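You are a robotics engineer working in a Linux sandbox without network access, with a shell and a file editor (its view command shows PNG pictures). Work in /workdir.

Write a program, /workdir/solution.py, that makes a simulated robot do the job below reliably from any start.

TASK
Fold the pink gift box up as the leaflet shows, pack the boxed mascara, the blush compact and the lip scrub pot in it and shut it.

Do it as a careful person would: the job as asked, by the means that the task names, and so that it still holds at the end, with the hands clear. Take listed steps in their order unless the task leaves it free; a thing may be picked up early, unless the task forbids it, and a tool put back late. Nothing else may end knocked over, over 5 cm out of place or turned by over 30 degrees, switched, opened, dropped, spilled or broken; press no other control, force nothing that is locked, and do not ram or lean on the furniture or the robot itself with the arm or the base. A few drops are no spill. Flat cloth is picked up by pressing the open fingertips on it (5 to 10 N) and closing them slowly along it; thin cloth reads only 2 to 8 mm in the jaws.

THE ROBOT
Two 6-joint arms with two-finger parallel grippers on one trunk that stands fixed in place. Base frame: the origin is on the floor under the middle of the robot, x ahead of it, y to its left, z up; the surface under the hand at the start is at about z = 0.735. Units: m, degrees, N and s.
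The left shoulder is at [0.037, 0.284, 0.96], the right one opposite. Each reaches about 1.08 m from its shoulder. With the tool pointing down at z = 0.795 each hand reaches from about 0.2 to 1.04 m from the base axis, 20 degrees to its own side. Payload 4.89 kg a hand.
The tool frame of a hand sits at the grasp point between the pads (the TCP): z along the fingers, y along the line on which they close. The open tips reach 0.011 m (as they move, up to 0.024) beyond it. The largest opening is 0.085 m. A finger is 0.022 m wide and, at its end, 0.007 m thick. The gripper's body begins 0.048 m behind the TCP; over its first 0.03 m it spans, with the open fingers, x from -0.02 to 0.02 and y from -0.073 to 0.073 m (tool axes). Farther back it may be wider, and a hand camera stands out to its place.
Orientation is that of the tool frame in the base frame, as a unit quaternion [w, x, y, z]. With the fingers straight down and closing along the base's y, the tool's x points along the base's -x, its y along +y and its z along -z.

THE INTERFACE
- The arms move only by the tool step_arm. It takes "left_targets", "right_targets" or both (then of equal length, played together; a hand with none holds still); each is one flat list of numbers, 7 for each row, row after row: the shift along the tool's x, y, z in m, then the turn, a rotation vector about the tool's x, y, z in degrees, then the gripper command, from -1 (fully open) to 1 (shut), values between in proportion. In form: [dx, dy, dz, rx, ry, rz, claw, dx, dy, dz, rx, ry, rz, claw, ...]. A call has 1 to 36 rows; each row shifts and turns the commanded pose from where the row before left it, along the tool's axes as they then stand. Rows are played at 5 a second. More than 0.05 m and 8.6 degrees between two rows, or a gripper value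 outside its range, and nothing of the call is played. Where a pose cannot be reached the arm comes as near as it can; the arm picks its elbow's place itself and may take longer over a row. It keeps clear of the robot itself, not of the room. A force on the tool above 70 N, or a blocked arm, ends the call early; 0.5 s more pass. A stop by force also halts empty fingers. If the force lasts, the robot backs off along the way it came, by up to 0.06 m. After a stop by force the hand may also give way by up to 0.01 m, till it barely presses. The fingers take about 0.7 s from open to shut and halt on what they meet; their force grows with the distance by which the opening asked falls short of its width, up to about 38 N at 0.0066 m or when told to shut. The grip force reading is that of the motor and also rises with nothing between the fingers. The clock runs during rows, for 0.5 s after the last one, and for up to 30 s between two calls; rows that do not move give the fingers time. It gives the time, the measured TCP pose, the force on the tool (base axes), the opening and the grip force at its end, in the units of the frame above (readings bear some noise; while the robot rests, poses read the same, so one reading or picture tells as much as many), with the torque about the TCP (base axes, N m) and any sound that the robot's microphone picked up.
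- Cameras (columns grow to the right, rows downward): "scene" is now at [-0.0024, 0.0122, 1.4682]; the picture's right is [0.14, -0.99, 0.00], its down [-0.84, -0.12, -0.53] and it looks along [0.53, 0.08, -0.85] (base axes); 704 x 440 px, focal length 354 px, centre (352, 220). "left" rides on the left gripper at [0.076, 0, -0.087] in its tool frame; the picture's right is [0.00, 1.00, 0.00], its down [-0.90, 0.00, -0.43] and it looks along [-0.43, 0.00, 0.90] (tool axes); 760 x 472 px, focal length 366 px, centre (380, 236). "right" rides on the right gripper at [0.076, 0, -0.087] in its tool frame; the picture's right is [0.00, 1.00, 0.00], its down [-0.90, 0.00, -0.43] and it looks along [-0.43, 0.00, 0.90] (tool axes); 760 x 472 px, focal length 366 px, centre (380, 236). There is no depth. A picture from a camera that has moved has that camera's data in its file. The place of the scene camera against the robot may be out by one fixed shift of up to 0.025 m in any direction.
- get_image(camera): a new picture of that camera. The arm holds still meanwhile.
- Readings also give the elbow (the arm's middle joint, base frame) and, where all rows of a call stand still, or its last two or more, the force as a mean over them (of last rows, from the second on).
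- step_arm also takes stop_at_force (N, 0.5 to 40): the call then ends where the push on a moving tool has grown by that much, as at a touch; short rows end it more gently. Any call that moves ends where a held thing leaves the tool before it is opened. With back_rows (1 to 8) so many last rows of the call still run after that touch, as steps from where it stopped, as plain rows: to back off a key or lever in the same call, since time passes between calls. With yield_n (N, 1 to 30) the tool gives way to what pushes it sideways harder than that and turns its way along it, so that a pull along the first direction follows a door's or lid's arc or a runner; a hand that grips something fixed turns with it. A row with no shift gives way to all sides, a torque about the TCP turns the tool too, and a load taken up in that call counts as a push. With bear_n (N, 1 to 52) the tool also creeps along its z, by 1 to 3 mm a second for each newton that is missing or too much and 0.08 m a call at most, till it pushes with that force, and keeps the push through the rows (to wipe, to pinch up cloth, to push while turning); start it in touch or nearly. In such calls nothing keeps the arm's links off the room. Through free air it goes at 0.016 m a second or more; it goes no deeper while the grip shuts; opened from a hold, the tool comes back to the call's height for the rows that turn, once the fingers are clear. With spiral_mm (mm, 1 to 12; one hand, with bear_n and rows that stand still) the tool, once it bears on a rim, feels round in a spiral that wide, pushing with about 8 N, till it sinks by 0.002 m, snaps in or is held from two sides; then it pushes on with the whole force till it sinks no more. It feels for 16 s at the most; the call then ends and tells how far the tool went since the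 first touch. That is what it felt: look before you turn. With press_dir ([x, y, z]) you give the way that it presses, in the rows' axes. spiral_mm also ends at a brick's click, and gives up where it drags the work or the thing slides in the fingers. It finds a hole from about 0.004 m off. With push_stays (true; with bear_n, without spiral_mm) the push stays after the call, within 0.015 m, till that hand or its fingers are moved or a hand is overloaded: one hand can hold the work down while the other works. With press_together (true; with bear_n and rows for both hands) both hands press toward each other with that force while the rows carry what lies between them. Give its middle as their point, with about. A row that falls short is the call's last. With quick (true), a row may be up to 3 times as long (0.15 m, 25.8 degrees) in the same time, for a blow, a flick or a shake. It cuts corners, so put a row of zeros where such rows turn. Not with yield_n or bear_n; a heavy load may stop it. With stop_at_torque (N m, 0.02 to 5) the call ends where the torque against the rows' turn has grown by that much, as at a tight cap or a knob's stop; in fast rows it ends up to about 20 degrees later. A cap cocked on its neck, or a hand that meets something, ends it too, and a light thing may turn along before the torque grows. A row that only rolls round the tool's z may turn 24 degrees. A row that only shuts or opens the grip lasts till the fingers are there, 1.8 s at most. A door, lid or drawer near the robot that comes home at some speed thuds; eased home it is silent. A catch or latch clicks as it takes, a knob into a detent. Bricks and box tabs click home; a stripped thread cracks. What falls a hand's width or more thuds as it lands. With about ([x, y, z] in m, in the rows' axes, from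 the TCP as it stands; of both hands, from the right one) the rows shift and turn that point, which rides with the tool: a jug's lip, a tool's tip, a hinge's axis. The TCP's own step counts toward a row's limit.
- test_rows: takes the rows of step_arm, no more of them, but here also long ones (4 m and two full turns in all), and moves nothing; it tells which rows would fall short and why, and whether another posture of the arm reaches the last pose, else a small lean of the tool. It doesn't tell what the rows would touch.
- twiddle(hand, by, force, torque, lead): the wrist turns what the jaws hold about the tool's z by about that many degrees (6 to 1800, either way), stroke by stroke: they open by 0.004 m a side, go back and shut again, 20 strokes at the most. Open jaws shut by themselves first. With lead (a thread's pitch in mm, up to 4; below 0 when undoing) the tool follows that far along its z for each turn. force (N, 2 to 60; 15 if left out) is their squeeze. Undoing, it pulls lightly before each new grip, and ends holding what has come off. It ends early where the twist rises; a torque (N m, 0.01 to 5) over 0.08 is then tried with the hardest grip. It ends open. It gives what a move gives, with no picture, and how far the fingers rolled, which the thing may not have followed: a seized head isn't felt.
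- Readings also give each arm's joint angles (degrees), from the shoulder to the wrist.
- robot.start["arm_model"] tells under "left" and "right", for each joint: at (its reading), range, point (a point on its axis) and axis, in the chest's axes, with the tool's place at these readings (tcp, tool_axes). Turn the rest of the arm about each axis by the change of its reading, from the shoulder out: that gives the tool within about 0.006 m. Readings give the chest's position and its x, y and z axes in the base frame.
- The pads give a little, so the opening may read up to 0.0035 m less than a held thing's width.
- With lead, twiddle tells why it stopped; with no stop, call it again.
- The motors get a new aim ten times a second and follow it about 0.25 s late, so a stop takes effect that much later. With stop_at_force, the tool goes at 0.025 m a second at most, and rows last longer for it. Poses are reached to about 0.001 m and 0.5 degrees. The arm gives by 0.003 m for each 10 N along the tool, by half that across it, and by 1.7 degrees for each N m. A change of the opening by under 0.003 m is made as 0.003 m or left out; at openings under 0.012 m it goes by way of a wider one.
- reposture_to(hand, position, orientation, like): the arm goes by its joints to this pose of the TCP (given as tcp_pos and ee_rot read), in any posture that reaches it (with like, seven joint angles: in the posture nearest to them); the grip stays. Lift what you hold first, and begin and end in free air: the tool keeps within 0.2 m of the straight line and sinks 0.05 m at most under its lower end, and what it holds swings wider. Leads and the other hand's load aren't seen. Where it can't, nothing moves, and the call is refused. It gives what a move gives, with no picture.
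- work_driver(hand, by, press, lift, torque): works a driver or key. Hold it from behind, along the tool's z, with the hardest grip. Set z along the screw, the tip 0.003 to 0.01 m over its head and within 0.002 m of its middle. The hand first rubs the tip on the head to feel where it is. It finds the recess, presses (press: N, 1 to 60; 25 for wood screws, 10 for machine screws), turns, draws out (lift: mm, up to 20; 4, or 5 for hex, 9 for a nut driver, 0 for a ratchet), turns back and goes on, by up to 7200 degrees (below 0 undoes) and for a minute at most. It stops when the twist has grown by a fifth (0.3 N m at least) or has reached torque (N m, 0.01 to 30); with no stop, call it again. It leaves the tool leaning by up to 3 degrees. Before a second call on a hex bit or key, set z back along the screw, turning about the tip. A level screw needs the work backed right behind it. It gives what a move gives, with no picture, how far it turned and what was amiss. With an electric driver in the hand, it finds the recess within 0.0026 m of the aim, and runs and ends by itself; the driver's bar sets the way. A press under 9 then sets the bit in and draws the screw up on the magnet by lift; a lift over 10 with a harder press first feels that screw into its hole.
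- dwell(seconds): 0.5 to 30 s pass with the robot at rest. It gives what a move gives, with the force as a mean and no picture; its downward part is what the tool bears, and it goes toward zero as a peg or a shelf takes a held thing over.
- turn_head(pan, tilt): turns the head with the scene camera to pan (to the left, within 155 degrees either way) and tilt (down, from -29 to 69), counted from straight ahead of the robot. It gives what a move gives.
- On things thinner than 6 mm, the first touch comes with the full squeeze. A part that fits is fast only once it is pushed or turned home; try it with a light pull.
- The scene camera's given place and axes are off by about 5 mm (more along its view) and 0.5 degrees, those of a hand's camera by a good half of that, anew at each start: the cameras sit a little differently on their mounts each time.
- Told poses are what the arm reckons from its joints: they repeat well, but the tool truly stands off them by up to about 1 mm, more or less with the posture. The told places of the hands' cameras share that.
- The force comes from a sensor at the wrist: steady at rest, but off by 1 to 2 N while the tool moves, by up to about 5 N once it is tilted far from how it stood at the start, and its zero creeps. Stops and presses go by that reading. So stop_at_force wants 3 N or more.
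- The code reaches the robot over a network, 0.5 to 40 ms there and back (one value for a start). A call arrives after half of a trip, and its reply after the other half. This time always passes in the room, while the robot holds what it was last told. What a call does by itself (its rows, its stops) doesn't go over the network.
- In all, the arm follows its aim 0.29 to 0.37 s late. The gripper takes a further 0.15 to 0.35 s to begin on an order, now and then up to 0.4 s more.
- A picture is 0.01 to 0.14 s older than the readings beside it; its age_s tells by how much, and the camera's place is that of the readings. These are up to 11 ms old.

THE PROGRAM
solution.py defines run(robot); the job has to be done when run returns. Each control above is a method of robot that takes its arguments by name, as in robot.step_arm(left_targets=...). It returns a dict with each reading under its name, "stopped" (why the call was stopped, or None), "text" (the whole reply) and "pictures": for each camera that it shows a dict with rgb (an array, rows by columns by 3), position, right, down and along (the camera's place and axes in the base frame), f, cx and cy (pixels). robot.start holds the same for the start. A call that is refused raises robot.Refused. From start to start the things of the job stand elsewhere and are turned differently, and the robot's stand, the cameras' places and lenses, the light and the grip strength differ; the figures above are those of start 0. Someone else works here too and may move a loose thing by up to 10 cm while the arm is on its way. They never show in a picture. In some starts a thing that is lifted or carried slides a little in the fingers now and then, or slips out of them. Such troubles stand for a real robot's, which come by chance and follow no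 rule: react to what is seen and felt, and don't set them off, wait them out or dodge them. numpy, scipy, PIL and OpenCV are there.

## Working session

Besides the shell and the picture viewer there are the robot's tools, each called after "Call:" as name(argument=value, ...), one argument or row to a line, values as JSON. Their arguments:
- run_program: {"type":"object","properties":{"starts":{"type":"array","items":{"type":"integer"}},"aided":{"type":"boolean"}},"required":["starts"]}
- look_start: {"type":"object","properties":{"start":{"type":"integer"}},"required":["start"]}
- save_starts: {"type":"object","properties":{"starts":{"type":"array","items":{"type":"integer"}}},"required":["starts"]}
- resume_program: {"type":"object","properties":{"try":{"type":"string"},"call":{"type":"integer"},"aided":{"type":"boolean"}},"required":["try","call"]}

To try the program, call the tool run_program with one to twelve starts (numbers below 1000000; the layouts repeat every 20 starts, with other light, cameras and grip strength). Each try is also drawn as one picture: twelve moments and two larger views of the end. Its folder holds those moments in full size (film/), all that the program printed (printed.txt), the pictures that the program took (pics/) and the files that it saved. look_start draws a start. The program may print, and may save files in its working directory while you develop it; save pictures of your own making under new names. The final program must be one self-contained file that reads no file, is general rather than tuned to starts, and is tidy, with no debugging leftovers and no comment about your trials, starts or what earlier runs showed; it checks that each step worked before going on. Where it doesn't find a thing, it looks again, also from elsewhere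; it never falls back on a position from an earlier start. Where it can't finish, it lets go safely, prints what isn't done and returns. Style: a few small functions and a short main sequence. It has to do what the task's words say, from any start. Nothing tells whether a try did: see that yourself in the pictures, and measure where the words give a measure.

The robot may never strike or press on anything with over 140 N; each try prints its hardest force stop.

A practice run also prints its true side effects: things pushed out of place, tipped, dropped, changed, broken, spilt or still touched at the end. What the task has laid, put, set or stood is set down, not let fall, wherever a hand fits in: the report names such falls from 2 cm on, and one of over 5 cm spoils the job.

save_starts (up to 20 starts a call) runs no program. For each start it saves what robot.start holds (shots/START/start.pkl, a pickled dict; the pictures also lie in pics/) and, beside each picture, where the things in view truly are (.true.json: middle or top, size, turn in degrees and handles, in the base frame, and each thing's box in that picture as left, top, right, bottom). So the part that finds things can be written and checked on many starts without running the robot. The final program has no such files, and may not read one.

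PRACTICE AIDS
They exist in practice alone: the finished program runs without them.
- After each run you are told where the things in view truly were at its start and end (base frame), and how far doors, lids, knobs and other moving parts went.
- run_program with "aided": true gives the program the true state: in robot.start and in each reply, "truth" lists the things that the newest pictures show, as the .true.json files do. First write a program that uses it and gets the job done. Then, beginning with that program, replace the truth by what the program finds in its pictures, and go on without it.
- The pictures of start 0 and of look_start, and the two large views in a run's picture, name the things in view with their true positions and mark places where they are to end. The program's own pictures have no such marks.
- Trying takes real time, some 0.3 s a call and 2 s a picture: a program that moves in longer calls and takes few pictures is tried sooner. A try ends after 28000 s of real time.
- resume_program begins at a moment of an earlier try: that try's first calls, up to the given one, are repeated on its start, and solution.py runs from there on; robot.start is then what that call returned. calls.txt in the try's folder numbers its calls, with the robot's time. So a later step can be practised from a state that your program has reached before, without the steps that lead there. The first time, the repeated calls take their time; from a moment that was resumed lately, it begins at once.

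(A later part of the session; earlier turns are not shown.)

```bash
cd /workdir; d=$(ls runs | tail -1); echo $d; cat runs/$d/log.txt | cut -c1-160
```

```text
053_start19
== 1 exp #38 0s real 0s
 #43 63s look r  (0.432,0.111,10.4) a=0.96/255 err(0.2,-1.5,0.1)
EXP (0.03, 0, 0) 8 None [26.   1.6 -0. ] 
EXP (0, 0, -10) 8 None [ 1.1  0.2 -2. ] 
EXP (-0.03, 0, 0) 20 None [-24.4   1.2   0.4] 
EXP (0, 0, 10) 20 None [ 1.9 -1.9  1.3] 
EXP (0, 0.03, 0) 8 None [ 1.7 25.4  0.2] 
EXP (0, 0, -10) 4 None [ 0.1  0.6 -1.3] 
EXP (0, -0.03, 0) 20 None [  1.1 -23.7   0. ] 
EXP (0, 0, 10) 12 20 [ 0.6 -1.2  1.1] 
   #138 ! stopped in row 11 (left hand): the force on the tool passed its limit at 70 N (the readings are from after the stop); the commanded pose is now the me
Traceback (most recent call last):
  File "solution.py", line 1243, in run
    try: STEPS[k][1](job)
         ~~~~~~~~~~~^^^^^
  File "solution.py", line 1262, in exp
    _slide(job, Frame(*(t0 + d)), force, count)
    ~~~~~~^^^^^^^^^^^^^^^^^^^^^^^^^^^^^^^^^^^^^
  File "solution.py", line 657, in slide
    hand.take(reply)
    ~~~~~~~~~^^^^^^^
  File "solution.py", line 1256, in take
    return _take(h, reply)
  File "solution.py", line 501, in take
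    raise (Slipped if why and "left the tool" in why else Trouble)(why or "a pose is out of reach")
<run_path>.Trouble: stopped in row 11 (left hand): the force on the tool passed its limit at 70 N (the readings are from after the stop); the commanded pose is 
 
== end #138 213s real 259s err(7.2,33.5,-16.9)
```

```bash
cd /workdir; ls; wc -l src/*
```

```text
__pycache__
build.py
dev.py
grip.pkl
gripview.py
layouts.py
lg.py
lib.py
mos.py
ops.py
pics
reachmap.py
rect.py
runs
shots
solution.py
src
start0
t.py
v
vis.py
x_once.py
x_slide.py
  160 src/a_geometry.py
  257 src/b_seeing.py
  134 src/c_hand.py
  184 src/d_job.py
  422 src/e_steps.py
   89 src/z_dev.py
 1246 total
```

```bash
cd /workdir; cat src/a_geometry.py src/c_hand.py
```

```text
"""Fold the pink gift box, pack the three cosmetics in it and shut it.

Units are metres, degrees and newtons. In the box's frame x runs to its right side, y to its lid
and z up from the table.
"""
import re
from collections import namedtuple
from contextlib import suppress

import cv2
import numpy as np
from scipy.ndimage import map_coordinates
from scipy.optimize import least_squares
from scipy.spatial.transform import Rotation

TABLE = 0.735
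CARD = 0.003
X, Y, Z = np.eye(3)


class Trouble(Exception):
    """A step did not go as it should."""


class Slipped(Trouble):
    """What the fingers held has left them."""


# ---------------------------------------------------------------- geometry

def vec(*values):
    return np.array(values, float)


def cos_sin(angle):
    return np.cos(np.radians(angle)), np.sin(np.radians(angle))


def swing(start, toward, angle):
    """The unit vector that lies by angle from start toward a second, perpendicular one."""
    c, s = cos_sin(angle)
    return c * start + s * toward


def rotation(axis, angle):
    return Rotation.from_rotvec(np.radians(angle) * axis).as_matrix()


def wrap(angle, period=360):
    return (angle + period / 2) % period - period / 2


class Frame:
    """A place and heading on the table."""

    def __init__(self, x=0.0, y=0.0, yaw=0.0):
        self.put(x, y, yaw)

    def put(self, x, y, yaw):
        self.pose, self.origin, self.axes = vec(x, y, wrap(yaw)), vec(x, y, TABLE), rotation(Z, yaw)

    def world(self, points):
        return np.asarray(points, float) @ self.axes.T + self.origin

    def local(self, points):
        return (np.asarray(points, float) - self.origin) @ self.axes


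ROOM = Frame()


# ---------------------------------------------------------------- the blank

Panel = namedtuple("Panel", "parent hinge out length outline")


def panel(parent, hinge, out, outline):
    """A panel of the flat blank: a point on its crease, the way to its free edge and its corners."""
    hinge, outline = vec(*hinge, 0), np.pad(outline, ((0, 0), (0, 1)))
    return Panel(parent, hinge, out, np.max((outline - hinge) @ out), outline)


def band(half_width, y0, y1, end_half_width=None):
    end = end_half_width or half_width
    return [(-half_width, y0), (half_width, y0), (end, y1), (-end, y1)]


def flank(name, s):
    """The side, ears and lid wing at one end of the box."""
    def ear(end):
        y0, y1 = np.sign(end) * vec(0.0633, abs(end) - 0.02)
        return panel(f"{name} side", (s * 0.109, y0), np.sign(end) * Y,
                     vec((0.0865, y0), (0.1317, y0), (0.1317, y1), (0.1215, end), (0.0865, end)) * (s, 1))
    side = vec((0.084, -0.0633), (0.1335, -0.0633), (0.1335, 0.0633), (0.084, 0.0633))
    wing = vec((0.0793, 0.1205), (0.095, 0.128), (0.1095, 0.1435), (0.1208, 0.168), (0.1208, 0.2173), (0.0793, 0.2314))
    tab = vec((0.029, -0.171), (0.062, -0.171), (0.06, -0.1735), (0.031, -0.1735))
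    return {f"{name} side": panel("base", (s * 0.084, 0), s * X, side * (s, 1)),
            f"{name} front ear": ear(-0.1243),
            f"{name} back ear": ear(0.1196),
            f"{name} wing": panel("lid", (s * 0.0793, 0.19), s * X, wing * (s, 1)),
            f"{name} tab": panel("inner wall", (0, -0.171), -Y, tab * (s, 1))}


PANELS = {
    "base": panel(None, (0, 0), Y, band(0.084, -0.0666, 0.0666)),
    "front wall": panel("base", (0, -0.0666), -Y, band(0.0855, -0.0666, -0.1156)),
    "wall top": panel("front wall", (0, -0.1156), -Y, band(0.0808, -0.1156, -0.1225)),
    "inner wall": panel("wall top", (0, -0.1225), -Y, band(0.0808, -0.1225, -0.171, 0.0795)),
    "back wall": panel("base", (0, 0.0666), Y, band(0.0855, 0.0666, 0.1155)),
    "lid": panel("back wall", (0, 0.1155), Y, band(0.0793, 0.1155, 0.239)),
    "flap": panel("lid", (0, 0.239), Y, band(0.0747, 0.239, 0.2792, 0.0637)),
    **flank("left", -1),
    **flank("right", 1),
}


SIZES = [len(part.outline) for part in PANELS.values()]
FIRST = np.cumsum([0] + SIZES[:-1])
OWNER = np.repeat(np.arange(len(PANELS)), SIZES)
NEXT = np.concatenate([first + np.roll(np.arange(size), -1) for first, size in zip(FIRST, SIZES)])


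def cut_edges(name):
    """Which edges of a panel are cut card and not a crease."""
    outline = PANELS[name].outline
    creases = [part for other, part in PANELS.items() if name in (other, part.parent)]
    on_crease = np.array([abs((outline - part.hinge) @ part.out) < 1e-4 for part in creases])
    return ~np.any(on_crease & np.roll(on_crease, -1, axis=1), axis=0)


CUT = np.concatenate([cut_edges(name) for name in PANELS])


class Box(Frame):
    """What is known of the box: its place, the angle of each crease and which of them can spring."""

    def __init__(self, x, y, yaw, angles=None):
        super().__init__(x, y, yaw)
        self.angles, self.loose = dict(angles or dict.fromkeys(PANELS, 0.0)), set()

    def expect(self, angles, loose=True):
        self.angles.update(angles)
        self.loose = self.loose | set(angles) if loose else self.loose - set(angles)

    def corners(self, eye, face=1):
        """The corners of all panels, each on the face that it turns to the eye (-1: away from it)."""
        placed, corners = {None: (self.axes, self.world(Z * CARD / 2))}, []
        for name, part in PANELS.items():
            axes, shift = placed[part.parent]
            folded = axes @ rotation(np.cross(part.out, Z), self.angles[name])
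            shift = shift + (axes - folded) @ part.hinge
            placed[name] = folded, shift
            lift = Z * face * np.sign((eye - shift) @ folded[:, 2]) * CARD / 2
            corners.append((part.outline + lift) @ folded.T + shift)
        return np.concatenate(corners)

    def rim(self):
        """Points along all edges, in the box's frame."""
        corners = self.local(self.corners(self.world(Z)))
        return np.concatenate(np.linspace(corners, corners[NEXT], 6))


# ---------------------------------------------------------------- the hands

Stop = namedtuple("Stop", "tip axes opening", defaults=(None, 0.0))


def attitude(camera, *leans):
    """Fingers down with the camera toward a heading, then the wrist leant by (heading, angle) pairs."""
    axes = rotation(Z, camera) @ np.diag([1.0, -1, -1])
    for heading, angle in leans:
        axes = rotation(swing(Y, -X, heading), angle) @ axes
    return axes


UPRIGHT, FROM_FRONT, FROM_BACK = attitude(180), attitude(-90, (-90, 22)), attitude(90, (90, 22))


def tip_depth(opening):
    """How far the fingertips reach beyond the TCP."""
    return np.sqrt(0.0575 ** 2 - (opening / 2 - 0.0057) ** 2) - 0.0337


def girth(axes, direction):
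    """How far the shut fingertips stand out from their middle in a direction."""
    return abs(direction @ axes[:, :2]) @ vec(0.011, 0.0065)


def claw(opening):
    return float(np.clip(1 - 2 * opening / 0.085, -1, 1))


class Hand:
    """One arm, steered by the middle of its fingertips."""

    def __init__(self, robot, name):
        self.robot, self.name, self.camera, self.reading = robot, name, Camera(), robot.start
        self.opening, self.pressing, self.heard = min(self.read("gripper_width"), 0.085), False, ""
        self.sync()

    def read(self, what):
        return np.array(self.reading[f"{self.name}_{what}"])

    def measured(self):
        axes = Rotation.from_quat(np.roll(self.read("ee_rot"), -1)).as_matrix()
        return self.read("tcp_pos") + axes[:, 2] * tip_depth(self.opening), axes

    def sync(self):
        self.tip, self.axes = self.measured()

    def where(self, frame):
        return frame.local(self.measured()[0])

    def force(self, frame):
        return self.read("contact_force") @ frame.axes

    def rows(self, frame, stops, step, turn):
        """The rows that lead through the stops, and the tip, axes and opening that they end in."""
        rows, tip, axes, opening = [], self.tip, self.axes, self.opening
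        for stop in stops:
            shift, widen = frame.world(stop.tip) - tip, stop.opening - opening
            spin = np.zeros(3) if stop.axes is None else Rotation.from_matrix(axes.T @ frame.axes @ stop.axes).as_rotvec(True)
            count = int(np.ceil(max(1, np.linalg.norm(shift) / step, np.linalg.norm(spin) / turn, abs(widen) / 0.025)))
            for _ in range(count):
                tcp, old_axes = tip - axes[:, 2] * tip_depth(opening), axes
                tip, axes, opening = tip + shift / count, axes @ rotation(spin / count, 1), opening + widen / count
                rows.append([*(tip - axes[:, 2] * tip_depth(opening) - tcp) @ old_axes, *spin / count, claw(opening)])
        return rows, (tip, axes, opening)

    def play(self, rows, **options):
        """Play rows; tell whether they ended at a touch that was asked for."""
        for first in range(0, len(rows), 36):
            targets = {f"{self.name}_targets": np.ravel(rows[first:first + 36]).tolist()}
            if self.take(self.robot.step_arm(**targets, **options)):
                return True
        return False

    def take(self, reply):
        self.reading, why = reply, reply["stopped"]
        self.heard += " ".join(re.findall("heard: (.*)", reply["text"]))
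        if why or "out of reach" in reply["text"]:
            self.sync()
            if not why or "as much as was asked" not in why:
                raise (Slipped if why and "left the tool" in why else Trouble)(why or "a pose is out of reach")
        return bool(why)

    def move(self, frame, *stops, step=0.035, turn=8, **options):
        rows, (self.tip, self.axes, self.opening) = self.rows(frame, stops, step, turn)
        return self.play(rows, **options)

    def shift(self, frame, by, **options):
        return self.move(frame, Stop(frame.local(self.tip) + by, None, self.opening), **options)

    def wait(self, seconds):
        self.take(self.robot.dwell(seconds=seconds))

    def press(self, frame, direction, force, shifts=np.zeros((6, 3))):
        """Push in a direction with a force that stays, while shifting by the given steps."""
        into_tool = frame.axes.T @ self.axes
        rows = [[*shift @ into_tool, 0, 0, 0, claw(self.opening)] for shift in shifts]
        self.pressing = True
        self.play(rows, bear_n=force, press_dir=(direction @ into_tool).tolist(), push_stays=True)
        self.tip = self.measured()[0]

    def back_off(self, frame, by, step=0.008):
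        """Leave what is being pressed and take the bearings anew in free air."""
        self.shift(frame, by, step=step)
        self.pressing = False
        self.sync()

    def rise(self, height=0.11):
        if self.pressing:
            self.back_off(ROOM, 0.022 * Z)
        if self.tip[2] < TABLE + height - 0.002:
            self.shift(ROOM, (TABLE + height - self.tip[2]) * Z)

    def view(self):
        self.wait(0.5)
        self.sync()
        return View(self.robot.get_image(camera=self.name)["pictures"][self.name], self.camera)


def side_by_side(rows):
    """Both hands' rows as the arguments of one call; the hand with fewer rows waits at its end."""
    count = max(map(len, rows.values()))
    return {f"{hand.name}_targets": np.ravel(own + [[0] * 6 + own[-1][6:]] * (count - len(own))).tolist()
            for hand, own in rows.items()}


def in_reach(frame, paths):
    """Whether the hands can follow their paths together; the first stop of each only leads there."""
    rows = {hand: hand.rows(frame, path, 10, 360)[0] for hand, path in paths.items()}
    text = next(iter(paths)).robot.test_rows(**side_by_side(rows))["text"]
    return all(number == "1" for number in re.findall(r"row (\d+):", text))
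```

```bash
cd /workdir; cat src/b_seeing.py
```

```text
# ---------------------------------------------------------------- seeing

class Camera:
    """What is learnt about a hand's camera: its mount's error and the colour it gives the table."""

    def __init__(self):
        self.mount, self.table_colour = np.zeros(6), None


class View:
    """One picture, with its colours counted from the table's."""

    def __init__(self, picture, camera):
        self.camera, self.focus, self.centre = camera, picture["f"], vec(picture["cx"], picture["cy"]) - 0.5
        self.told_eye = vec(*picture["position"])
        self.told_axes = np.column_stack([picture["right"], picture["down"], picture["along"]])
        rgb = cv2.GaussianBlur(picture["rgb"].astype(np.float32), (0, 0), 0.8) + 2
        if camera.table_colour is None:
            lit = rgb[rgb[..., 1] > 0.7 * np.median(rgb[..., 1])]
            camera.table_colour = np.median(lit / lit[:, 1:2], axis=0)
        red, green, blue = np.moveaxis(rgb / camera.table_colour, -1, 0)
        exposure = np.percentile(green, 75)
        self.light, self.pink = (red + green + blue) / 3 / exposure, (red + blue - 2 * green) / exposure
        self.red, self.blue = np.log(red / green), np.log(blue / green)
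        rows, columns = np.indices(green.shape)
        self.past_fingers = rows < self.centre[1] + 0.08 * self.focus + 0.7 * abs(columns - self.centre[0])

    def place(self):
        mount = self.camera.mount
        return self.told_eye + self.told_axes @ mount[:3], self.told_axes @ rotation(mount[3:], 1)

    def pixels(self, points):
        eye, axes = self.place()
        seen = (points - eye) @ axes
        return self.centre + self.focus * seen[..., :2] / np.maximum(seen[..., 2:], 1e-6)

    def rays(self, pixels):
        return np.concatenate([(pixels - self.centre) / self.focus, np.ones_like(pixels[..., :1])], axis=-1)

    def sample(self, layer, pixels):
        return map_coordinates(layer, [pixels[..., 1], pixels[..., 0]], order=1, cval=np.nan)

    def lines(self, box):
        """The panels' edges as lines in the picture, positive on the panel's side."""
        eye, axes = self.place()
        corners = (box.corners(eye) - eye) @ axes
        lines = np.cross(corners, corners[NEXT])
        inward = np.sum(lines * np.add.reduceat(corners, FIRST)[OWNER], axis=1)
        return lines * (np.sign(inward) / np.hypot(lines[:, 0], lines[:, 1]))[:, None]

    def depths(self, box, pixels):
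        """How far away the nearest panel lies at each pixel; inf where there is none."""
        eye, axes = self.place()
        corners, rays = (box.corners(eye) - eye) @ axes, self.rays(pixels)
        normals = np.cross(corners[FIRST + 1] - corners[FIRST], corners[FIRST + 2] - corners[FIRST])
        within = np.minimum.reduceat(rays @ self.lines(box).T, FIRST, axis=-1) > 0
        return np.where(within, np.sum(normals * corners[FIRST], axis=1) / (rays @ normals.T), np.inf).min(axis=-1)


def outline_points(view, box):
    """Where the pink should end, against the room or a white cut edge: edge, pixel and outward direction."""
    eye, axes = view.place()
    front, back = box.corners(eye), box.corners(eye, -1)
    counts = np.ceil(np.linalg.norm(front[NEXT] - front, axis=1) / 0.003).astype(int)
    edge = np.repeat(np.arange(len(front)), counts)
    share = np.concatenate([(np.arange(n) + 0.5) / n for n in counts])[:, None]
    point, behind = (ends[edge] * (1 - share) + ends[NEXT[edge]] * share for ends in (front, back))
    pixel, out, depth = view.pixels(point), -view.lines(box)[edge, :2], (point - eye) @ axes[:, 2]
    inner, *outer = view.depths(box, np.array([pixel + gap * out for gap in (-3, 1, 4, 8)]))
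    white = CUT[edge] & (np.sum((view.pixels(behind) - pixel) * out, axis=1) > 2.5) & (outer[0] > depth + 0.002)
    keep = np.isfinite(view.sample(view.pink, pixel)) & (abs(inner - depth) < 0.02)
    keep &= white | np.all(np.isinf(outer), axis=0)
    return edge[keep], pixel[keep], out[keep]


def pink_edges(view, pixel, out, reach):
    """How far along out, within reach pixels, the pink ends at each point; nan where it does not."""
    steps = np.arange(-reach - 2, reach + 3)
    profile = view.sample(view.pink, pixel[:, None] + steps[:, None] * out[:, None])
    drop = np.nan_to_num(profile[:, :-2] - profile[:, 2:])
    best = np.argmax(drop[:, 1:-1] * np.exp(-(steps[2:-2] / reach) ** 2 / 2), axis=1) + 1
    before, peak, after = (drop[np.arange(len(best)), best + k] for k in (-1, 0, 1))
    offset = steps[best + 1] + (after - before) / np.maximum(2 * (2 * peak - before - after), 1e-6)
    return np.where((peak > 0.06) & (peak >= before) & (peak >= after), offset, np.nan)


def fit_box(box, views, camera=None):
    """Fit the box's place, the loose creases and, if given, a camera's mount to the pink outline."""
    loose = sorted(box.loose)
    start = np.r_[box.pose, [box.angles[name] for name in loose], camera.mount if camera else []]
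    spread = np.r_[0.01, 0.01, 3, [6] * len(loose), [0.004] * 3 + [0.5] * 3 if camera else []]

    def adopt(change):
        values = start + change * spread
        box.put(*values[:3])
        box.angles.update(zip(loose, values[3:]))
        if camera:
            camera.mount = values[-6:]

    def misses(change, matches):
        adopt(change)
        off = np.concatenate([view.focus * np.sum(view.lines(box)[edge] * rays, axis=1)
                              for view, edge, rays in matches])
        return np.r_[np.sign(off) * np.sqrt(np.log1p((6 * off / reach) ** 2)), 2 * change]

    change = np.zeros(len(start))
    for reach in (24, 12, 6, 4):
        matches = []
        for view in views:
            edge, pixel, out = outline_points(view, box)
            offset = pink_edges(view, pixel, out, reach)
            found = np.isfinite(offset)
            matches.append((view, edge[found], view.rays((pixel + offset[:, None] * out)[found])))
        change = least_squares(misses, change, args=(matches,), xtol=1e-3, max_nfev=12).x
        adopt(change)


def confirmed(view, box, reach=3):
    """For the expected outline points that no finger hides: their panel, and whether the picture agrees."""
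    edge, pixel, out = outline_points(view, box)
    inner = pixel - 5 * out
    shown = (view.sample(view.light, inner) > 0.3) | (view.sample(view.pink, inner) > 0.1)
    shown &= view.sample(view.past_fingers, pixel) > 0
    return OWNER[edge[shown]], abs(pink_edges(view, pixel[shown], out[shown], 2 * reach)) < reach


def agreement(view, box):
    agrees = confirmed(view, box)[1]
    return agrees.sum() / max(len(agrees), 40)


def scan_angle(box, view, name):
    """Set a crease to the angle at which the picture confirms most of its panel's outline."""
    expected, family = box.angles[name], [name in (other, part.parent) for other, part in PANELS.items()]

    def support(angle):
        box.angles[name] = angle
        owner, agrees = confirmed(view, box, 5)
        return np.sum((agrees - 0.3)[np.array(family)[owner]]) - 0.08 * abs(angle - expected)
    box.angles[name] = max(np.arange(-40, 121, 4.0), key=support)


CELL = 0.002
PLAN = np.stack(np.meshgrid(np.arange(0.1, 0.8, CELL), np.arange(-0.6, 0.7, CELL), [TABLE], indexing="ij"), -1)[:, :, 0]


def from_above(views, evidence, height=0.0):
    """A plan of the table at a height, with the views' mean evidence; nan where none of them sees it."""
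    layers = np.array([view.sample(np.where(view.past_fingers, evidence(view), np.nan), view.pixels(PLAN + Z * height))
                       for view in views])
    seen = np.isfinite(layers).sum(axis=0)
    return np.nansum(layers, axis=0) / np.where(seen, seen, np.nan)


def best_match(plan, kernels, radius, yaws, allowed=True):
    """The frame in which the weakest of the kernels answers best, and that answer."""
    steps = np.arange(-int(radius / CELL), int(radius / CELL) + 1) * CELL
    offsets = np.stack(np.meshgrid(steps, steps, [0], indexing="ij"), -1)[:, :, 0]
    plan, found = np.nan_to_num(plan).astype(np.float32), []
    for yaw in yaws:
        answer = np.min([cv2.filter2D(plan, -1, kernel.astype(np.float32), borderType=cv2.BORDER_CONSTANT)
                         for kernel in kernels(offsets @ rotation(Z, yaw))], axis=0)
        answer = np.where(allowed, cv2.GaussianBlur(answer, (0, 0), 1.5), -np.inf)
        peak = np.unravel_index(np.argmax(answer), answer.shape)
        found.append((answer[peak], *PLAN[peak][:2], yaw))
    score, *place = max(found)
    return Frame(*place), score


def outside(points, half, corner=0.0):
    """How far points lie outside a rectangle of half-sizes half with rounded corners."""
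    beyond = abs(points[..., :2]) - half + corner
    return np.linalg.norm(np.maximum(beyond, 0), axis=-1) + np.minimum(beyond.max(axis=-1), 0) - corner


def patch(half, corner, rim, sides=(X, -X, Y, -Y)):
    """Kernels that compare a shape's inside with the rim round each of its sides."""
    def kernels(points):
        distance, beyond = outside(points, half, corner), abs(points[..., :2]) - half
        inside, ring = distance < 0, (distance > 0.002) & (distance < rim)
        parts = [ring & (points @ side > 0) & (beyond @ abs(side[:2]) >= beyond.max(axis=-1)) for side in sides]
        return [inside / inside.sum() - part / part.sum() for part in parts]
    return kernels, np.hypot(*half) + rim


def pinkness(view):
    return np.where(view.pink > 0.2 * np.maximum(view.light, 0.3), 1.0, np.where(view.light > 0.35, -1.0, 0.0))


def paleness(view):
    return np.where((view.blue - view.red < 0.35) & (view.light > 0.4), np.clip(view.blue - view.red, -0.1, 0.2), 0)


def search_box(box, view, yaws):
    """Put the box where its shape covers the most pink and the least table; tell the share that it covers."""
    steps = np.arange(-0.3, 0.3, CELL)
    grid = np.stack(np.meshgrid(steps, steps, [0], indexing="ij"), -1)[:, :, 0]
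    shape = np.isfinite(view.depths(box, view.pixels(box.world(grid)))).astype(float)

    def kernels(points):
        cells = np.moveaxis((points[..., :2] - steps[0]) / CELL, -1, 0)
        return [map_coordinates(shape / shape.sum(), cells, order=0)]
    place, score = best_match(from_above([view], pinkness), kernels, 0.3, yaws)
    box.put(*place.pose)
    return score


class Surroundings:
    """What the box and the fingers have to keep clear of: the tray, the leaflet and the table's near edge."""

    def __init__(self, views):
        self.tray, tray = best_match(from_above(views, paleness, 0.014), *patch(TRAY, 0.015, 0.02), range(0, 180, 3))
        foot, leaflet = best_match(from_above(views, paleness), *patch(vec(0.02, LEAFLET[1]), 0, 0.03, [-X]),
                                   range(-40, 41, 2), outside(self.tray.local(PLAN), TRAY) > 0.02)
        if min(tray, leaflet) < 0.03:
            raise Trouble("the tray or the leaflet was not found")
        self.leaflet = Frame(*foot.world(X * (LEAFLET[0] - 0.02))[:2], foot.pose[2])
        dark = from_above(views, lambda view: view.light < 0.45)[:, abs(PLAN[0, :, 1] - 0.15) < 0.25]
        floor = np.sum(dark > 0.5, axis=1) > np.sum(dark <= 0.5, axis=1)
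        self.edge = PLAN[floor & (PLAN[:, 0, 0] < 0.4), 0, 0].max(initial=0.1)

    def clearance(self, points):
        return np.minimum(outside(self.tray.local(points), TRAY), outside(self.leaflet.local(points), LEAFLET))


TRAY, LEAFLET = vec(0.125, 0.08), vec(0.097, 0.21)


def navy(view):
    return np.clip((view.blue - view.red - 0.22) / 0.15, 0, 1)


def orange(view):
    return np.clip((view.red - 2 * view.blue - 0.1) / 0.2, 0, 1)


def white(view):
    cool = view.blue - view.red
    return np.clip(np.minimum(cool, 0.25) * np.minimum(view.light, 1.4) * (view.light > 0.6) * (cool < 0.32) - 0.1, 0, 1) * 8


Item = namedtuple("Item", "name half corner height colour goal heading")

ITEMS = (Item("boxed mascara", vec(0.052, 0.01), 0, 0.020, navy, (0, 0.038), 180),
         Item("blush compact", vec(0.027, 0.027), 0.027, 0.019, orange, (-0.025, -0.013), 270),
         Item("lip scrub pot", vec(0.0205, 0.0205), 0.0205, 0.021, white, (0.038, -0.01), 180))


def find_item(item, view, allowed):
    """Where the view shows the item, or None."""
    plan = from_above([view], item.colour, 0.004 + 0.8 * item.height)
    allowed = allowed & (cv2.erode(np.isfinite(plan).astype(np.uint8), np.ones((23, 23))) > 0)
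    yaws = [0] if item.corner else range(0, 180, 3)
    place, score = best_match(plan, *patch(item.half, item.corner, 0.012), yaws, allowed)
    return place if score > 0.3 else None
```

```bash
cd /workdir; cat src/d_job.py src/z_dev.py
```

```text
# ---------------------------------------------------------------- finding, placing and holding the box

SLIDE_LEFT, SLIDE_RIGHT = Stop(vec(0, 0.2, CARD), FROM_BACK), Stop(vec(0, -0.005, CARD), FROM_FRONT)


def above(stop, height=0.11):
    return stop._replace(tip=vec(*stop.tip[:2], height))


class Job:
    """The two hands, the box and what stands round it."""

    def __init__(self, robot):
        self.robot, self.left, self.right = robot, Hand(robot, "left"), Hand(robot, "right")
        self.box, self.around, self.places = Box(0.45, 0.2, 0), None, {}

    def other(self, hand):
        return self.right if hand is self.left else self.left

    def park(self, hand):
        hand.rise(0.16)
        aside = 0.32 if hand is self.left else -0.32
        hand.move(ROOM, Stop(vec(0.43, self.box.pose[1] + aside, 0.24), UPRIGHT))

    def look(self, hand, stop, unsure=None):
        """Update the box from a picture; where it is not as expected, search for it from higher up."""
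        hand.move(self.box, stop)
        view = hand.view()
        for _ in range(3):
            known = Box(*self.box.pose, self.box.angles)
            if unsure:
                scan_angle(self.box, view, unsure)
            fit_box(self.box, [view])
            if agreement(view, self.box) > 0.6:
                return
            self.box.put(*known.pose)
            self.box.angles = known.angles
            hand.rise(0.25)
            view = hand.view()
            search_box(self.box, view, self.box.pose[2] + np.arange(-45, 46, 5))
        raise Trouble("the box is not to be seen as it should be")

    def shortfall(self, frame, rim, tips):
        """By how much the card or the fingertips would come too near to other things or the table's edge."""
        rim, tips = frame.world(rim), frame.world(tips)
        return max(0, 0.02 - self.around.clearance(rim).min(), 0.04 - self.around.clearance(tips).min(),
                   self.around.edge + 0.025 - tips[:, 0].min())

    def room_for(self, paths, yaw=0.0, ways=1):
        """The nearest place for the box at which the hands can follow their paths, or None if it lies well."""
        box, rim = self.box, self.box.rim()
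        tips = [stop.tip for path in paths.values() for stop in path if stop.tip[2] < 0.06]

        def reachable(x, y, yaw, spare):
            return in_reach(Frame(x - spare, y + spare, yaw), paths)

        def lack(place):
            turn = wrap(place[2] - box.pose[2])
            steps = np.linspace([*place[:2], box.pose[2] + turn], box.pose, ways, endpoint=False)
            return max(self.shortfall(Frame(*step), rim, tips) for step in steps)
        if abs(wrap(box.pose[2] - yaw)) < 6 and lack(box.pose) < 0.006 and reachable(*box.pose, 0.004):
            return None
        places = [(x, y, yaw) for x in np.arange(0.33, 0.6, 0.01) for y in np.arange(-0.06, 0.34, 0.02)]
        lacks, too_near = {place: lack(place) for place in places}, {}
        for place in sorted(places, key=lambda place: np.hypot(*(place - box.pose)[:2]) + 15 * lacks[place]):
            if lacks[place] < 0.02 and place[0] > too_near.get(place[1], 0):
                if reachable(*place, 0.008):
                    return Frame(*place)
                too_near[place[1]] = place[0]
        raise Trouble("there is no room to work on the box")

    def hold(self, hand, grip, force):
        hand.rise()
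        hand.move(self.box, above(grip), above(grip, grip.tip[2] + 0.009))
        hand.press(self.box, -Z, force)

    def bring(self, stops):
        """Lift the hands and bring them to their stops, first the one that makes way for the other."""
        def advance(hand):
            return (self.box.world(stops[hand].tip) - hand.tip)[1] * (1 if hand is self.right else -1)
        for hand in sorted(stops, key=lambda hand: -hand.tip[2]):
            hand.rise()
        for hand in sorted(stops, key=advance):
            hand.move(self.box, stops[hand])

    def slide(self, goal, force=8, count=None):
        """Press on the card with both hands and slide it to the goal."""
        box, turn = self.box, wrap(goal.pose[2] - self.box.pose[2])
        grips = dict(zip((self.left, self.right), slide_grips(box, goal)))
        self.bring({hand: above(grip) for hand, grip in grips.items()})
        for hand, grip in grips.items():
            self.hold(hand, grip, force)
        count = count or min(int(max(np.hypot(*(goal.pose - box.pose)[:2]) / 0.005, abs(turn) / 2)) + 1, 27)
        shares = np.clip(np.arange(-5, count + 4) / count, 0, 1)
        frames = [Frame(*box.pose + share * vec(*(goal.pose - box.pose)[:2], turn)) for share in shares]
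        rows = {}
        for hand in grips:
            tip, axes = box.local(hand.tip), box.axes.T @ hand.axes
            stops = [Stop(ROOM.local(frame.world(tip)), frame.axes @ axes) for frame in frames]
            rows[hand], (hand.tip, hand.axes, _) = hand.rows(ROOM, stops, 1, 90)
        reply = self.robot.step_arm(bear_n=force, **side_by_side(rows))
        box.put(*goal.pose)
        for hand in grips:
            hand.take(reply)
        for hand in grips:
            hand.rise()

    def secure(self, holder, grip, path, force=35):
        """Have the box held at the grip, at a place where the other hand can follow the path, and seen by it."""
        worker = self.other(holder)
        for _ in range(7):
            held = holder.pressing and np.linalg.norm(holder.where(self.box) - grip.tip) < 0.012
            if not held:
                self.bring({holder: above(grip), worker: path[0]})
            self.look(worker, path[0])
            goal = self.room_for({holder: [above(grip), grip], worker: path})
            if goal:
                self.slide(goal)
            elif held and np.linalg.norm(holder.where(self.box) - grip.tip) < 0.012:
                return
            else:
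                self.hold(holder, grip, force)
        raise Trouble("the box could not be held in place")


def slide_grips(box, goal):
    """Where the left and right hand press on the card, so that they lie side by side half way to the goal."""
    across = rotation(Z, -box.pose[2] - wrap(goal.pose[2] - box.pose[2]) / 2)
    middle = (SLIDE_LEFT.tip + SLIDE_RIGHT.tip) / 2
    return [Stop(middle + across @ (grip.tip - middle), across @ grip.axes) for grip in (SLIDE_LEFT, SLIDE_RIGHT)]


def survey(job):
    """Find the blank, learn each camera's mount from it and map what stands round it."""
    hands, views = (job.left, job.right), []
    for hand, y in zip(hands, (0.28, -0.22)):
        hand.move(ROOM, Stop(vec(0.41, hand.tip[1], hand.tip[2] - TABLE)), Stop(vec(0.41, y, 0.42), UPRIGHT))
    overviews = {hand: hand.view() for hand in hands}
    view = overviews[job.left]
    for y in (0.1, 0.45, None):
        job.box.put(0.45, view.place()[0][1], 0)
        if search_box(job.box, view, range(0, 360, 5)) > 0.6:
            break
        if y is None:
            raise Trouble("the flat box was not found")
        job.left.move(ROOM, Stop(vec(0.41, y, 0.42)))
        view = overviews[job.left] = job.left.view()
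    fit_box(job.box, [view])
    for hand in hands:
        job.park(job.other(hand))
        views += calibrate(job, hand)
    job.around = Surroundings(views + list(overviews.values()))
    job.places = {item.name: job.around.tray for item in ITEMS}


def calibrate(job, hand):
    """Look at the flat blank from several sides and fit the camera's mount to all of these views."""
    for _ in range(3):
        centre, views = Frame(min(job.box.pose[0], 0.46), job.box.pose[1]), []
        for x, y, z, heading in ((0, -0.1, 0.22, 180), (0, -0.03, 0.19, 270), (0, 0.05, 0.13, 180), (0, 0.03, 0.19, 90), (0, 0, 0.26, 180)):
            hand.move(centre, Stop(vec(x, y, z), attitude(heading)))
            views.append(hand.view())
        fit_box(job.box, views, hand.camera)
        if min(agreement(view, job.box) for view in views) > 0.75:
            return views
        hand.camera.mount = np.zeros(6)
        search_box(job.box, views[-1], job.box.pose[2] + np.arange(-45, 46, 5))
    raise Trouble("the pictures of the flat box do not agree")


def turn_blank(job):
    """Turn the blank in steps until its lid lies to the left."""
    for _ in range(8):
        yaw = job.box.pose[2]
        if abs(yaw) < 20:
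            return
        yaw -= np.clip(yaw, -38, 38)
        grips = slide_grips(job.box, Frame(0, 0, yaw))
        job.slide(job.room_for({hand: [above(grip), grip] for hand, grip in zip((job.left, job.right), grips)}, yaw, 4))
        job.park(job.left)
        job.look(job.right, Stop(vec(0, 0.03, 0.24), job.box.axes.T @ UPRIGHT))
    raise Trouble("the blank could not be turned")


# ================================================================ DEV ONLY
import sys, pickle, time, traceback
sys.path.insert(0, '/workdir')
import lib as _lib, dev as _dev
_SH = {k: v for k, v in _lib.SHORT.items()}; _SH.update({'flap': 'FL', 'left wing': 'LW', 'right wing': 'RW'})
_LOG = []
def log(*a):
    _LOG.append(' '.join(str(x) for x in a)); open('log.txt', 'w').write('\n'.join(_LOG) + '\n')
class Spy:
    def __init__(s, r, n=0): s._r = r; s.start = r.start; s.Refused = r.Refused; s.n = n; s.truth = r.start.get('truth'); s.clock = 0; s.tests = 0; s.seen = set()
    def __getattr__(s, k):
        f = getattr(s._r, k)
        def g(**kw):
            r = f(**kw); s.n += 1
            if k == 'test_rows': s.tests += 1; s.test = r['text']; return r
            if 'truth' in r: s.truth = r['truth']
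            s.clock = r.get('clock', s.clock)
            if k != 'get_image':
                if r['stopped'] and 'as much as was asked' not in r['stopped']: log(f'   #{s.n} !', r['stopped'][:150])
                for l in _lib.extra(r):
                    if l not in s.seen or 'heard' in l: s.seen.add(l); log(f'   #{s.n} >', l[:250])
            return r
        return g
def _state(job, keys=None):
    r = job.robot
    if not r.truth: return ''
    t = _lib.truth({'truth': r.truth}); s = ''
    if 'pink gift box' in t:
        F = _dev.true_frame({'truth': r.truth}); d = (job.box.origin - F.o) @ job.box.axes * 1000
        s = f"err({d[0]:.1f},{d[1]:.1f},{wrap(job.box.pose[2]-F.yaw):.1f})"
    return s + ''.join(f" {_SH[k]}={job.box.angles[k]:.0f}/{t[_SH[k]]:.0f}" if _SH[k] in t else f" {_SH[k]}={job.box.angles[k]:.0f}" for k in sorted(keys or job.box.loose))
_agree = agreement; _last = {}
def agreement(view, box):
    a = _agree(view, box); _last['a'] = a; _last['n'] = len(confirmed(view, box)[1])
    if a < 0.6: log('   low agreement', round(a, 2), _last['n'], box.pose.round(3))
    return a
_look = Job.look
def look(job, hand, stop, unsure=None):
    before = (job.box.pose.copy(), dict(job.box.angles), set(job.box.loose))
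    try: _look(job, hand, stop, unsure)
    finally:
        _looks.append(dict(n=job.robot.n, hand=hand.name, before=before, after=(job.box.pose.copy(), dict(job.box.angles)), unsure=unsure, mount=hand.camera.mount, colour=hand.camera.table_colour, truth=job.robot.truth)); pickle.dump(_looks, open('looks.pkl', 'wb'))
    log(f" #{job.robot.n} {job.robot.clock:.0f}s look {hand.name[0]} {unsure or ''} ({job.box.pose[0]:.3f},{job.box.pose[1]:.3f},{job.box.pose[2]:.1f}) a={_last['a']:.2f}/{_last['n']}", _state(job))
Job.look = look; _looks = []
_slide = Job.slide
def slide(job, goal):
    log(f' #{job.robot.n} slide', job.box.pose.round(3), '->', goal.pose.round(3), 'tests', job.robot.tests); _slide(job, goal)
Job.slide = slide
_find = find_item
def find_item(item, view, allowed):
    p = _find(item, view, allowed); t = _lib.truth({'truth': _job[0].robot.truth or []}).get(item.name)
    if p is None and t or p is not None and (not t or np.linalg.norm((p.origin - t['centre'])[:2]) > 0.004): log(f'  #{_job[0].robot.n} item', item.name, p and p.pose.round(3), t and t['centre'])
    return p
def _trace(name):
    f = getattr(Hand, name)
    def g(h, *a, **k):
        try: return f(h, *a, **k)
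        finally:
            if VERBOSE:
                job = _job[0]; t = _lib.truth({'truth': job.robot.truth or []})
                log(f"      #{job.robot.n} {h.name[0]} {name} {(h.where(job.box)*1000).round(1)} F{h.force(job.box).round(1)} w{h.read('gripper_width')} g{h.read('grasp_force')}", ' '.join(f'{k}={t[k]:.0f}' for k in _SH.values() if k in t and abs(t[k] - _seen.get(k, 0)) > 1.5 and not _seen.update({k: t[k]})))
    setattr(Hand, name, g)
_seen = {}
for _n in ('move', 'press', 'wait'): _trace(_n)
_job = []
def _dump(job):
    a = job.around
    return dict(box=(job.box.pose, job.box.angles, job.box.loose), around=a and (a.tray.pose, a.leaflet.pose, a.edge), places={k: v.pose for k, v in job.places.items()},
                hands=[(h.tip, h.axes, h.opening, h.pressing, h.camera.mount, h.camera.table_colour) for h in (job.left, job.right)], n=job.robot.n)
def _load(job, d):
    job.box.put(*d['box'][0]); job.box.angles, job.box.loose = d['box'][1:]
    job.around = a = Surroundings.__new__(Surroundings); a.tray, a.leaflet, a.edge = Frame(*d['around'][0]), Frame(*d['around'][1]), d['around'][2]
    job.places = {k: Frame(*v) for k, v in d['places'].items()}; job.robot.n = d['n']
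    for h, v in zip((job.left, job.right), d['hands']): h.tip, h.axes, h.opening, h.pressing, h.camera.mount, h.camera.table_colour = v
def run(robot):
    job = Job(Spy(robot)); _job[:] = [job]; first = 0; t0 = time.time(); states = {}
    if RESUME: first = RESUME[1]; states = pickle.load(open(f'/workdir/runs/{RESUME[0]}/states.pkl', 'rb')); _load(job, states[first])
    for k in range(first, min(LAST + 1, len(STEPS))):
        states[k] = pickle.loads(pickle.dumps(_dump(job))); pickle.dump(states, open('states.pkl', 'wb'))
        log(f'== {k} {STEPS[k][0]} #{job.robot.n} {job.robot.clock:.0f}s real {time.time()-t0:.0f}s')
        try: STEPS[k][1](job)
        except Exception as e:
            log(traceback.format_exc()[-900:], getattr(job.robot, 'test', '')[:400] if 'test' in job.robot.__dict__ else ''); print('FAILED in', k, repr(e)[:200]); break
        if k == 0: a = job.around; log(' tray', a.tray.pose.round(3), 'leaflet', a.leaflet.pose.round(3), 'edge', round(a.edge, 3), job.box.pose.round(3), _state(job), *[h.camera.mount.round(3) for h in (job.left, job.right)])
    else:
        states[k + 1] = _dump(job); pickle.dump(states, open('states.pkl', 'wb'))
    log(f'== end #{job.robot.n} {job.robot.clock:.0f}s real {time.time()-t0:.0f}s', _state(job))
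```

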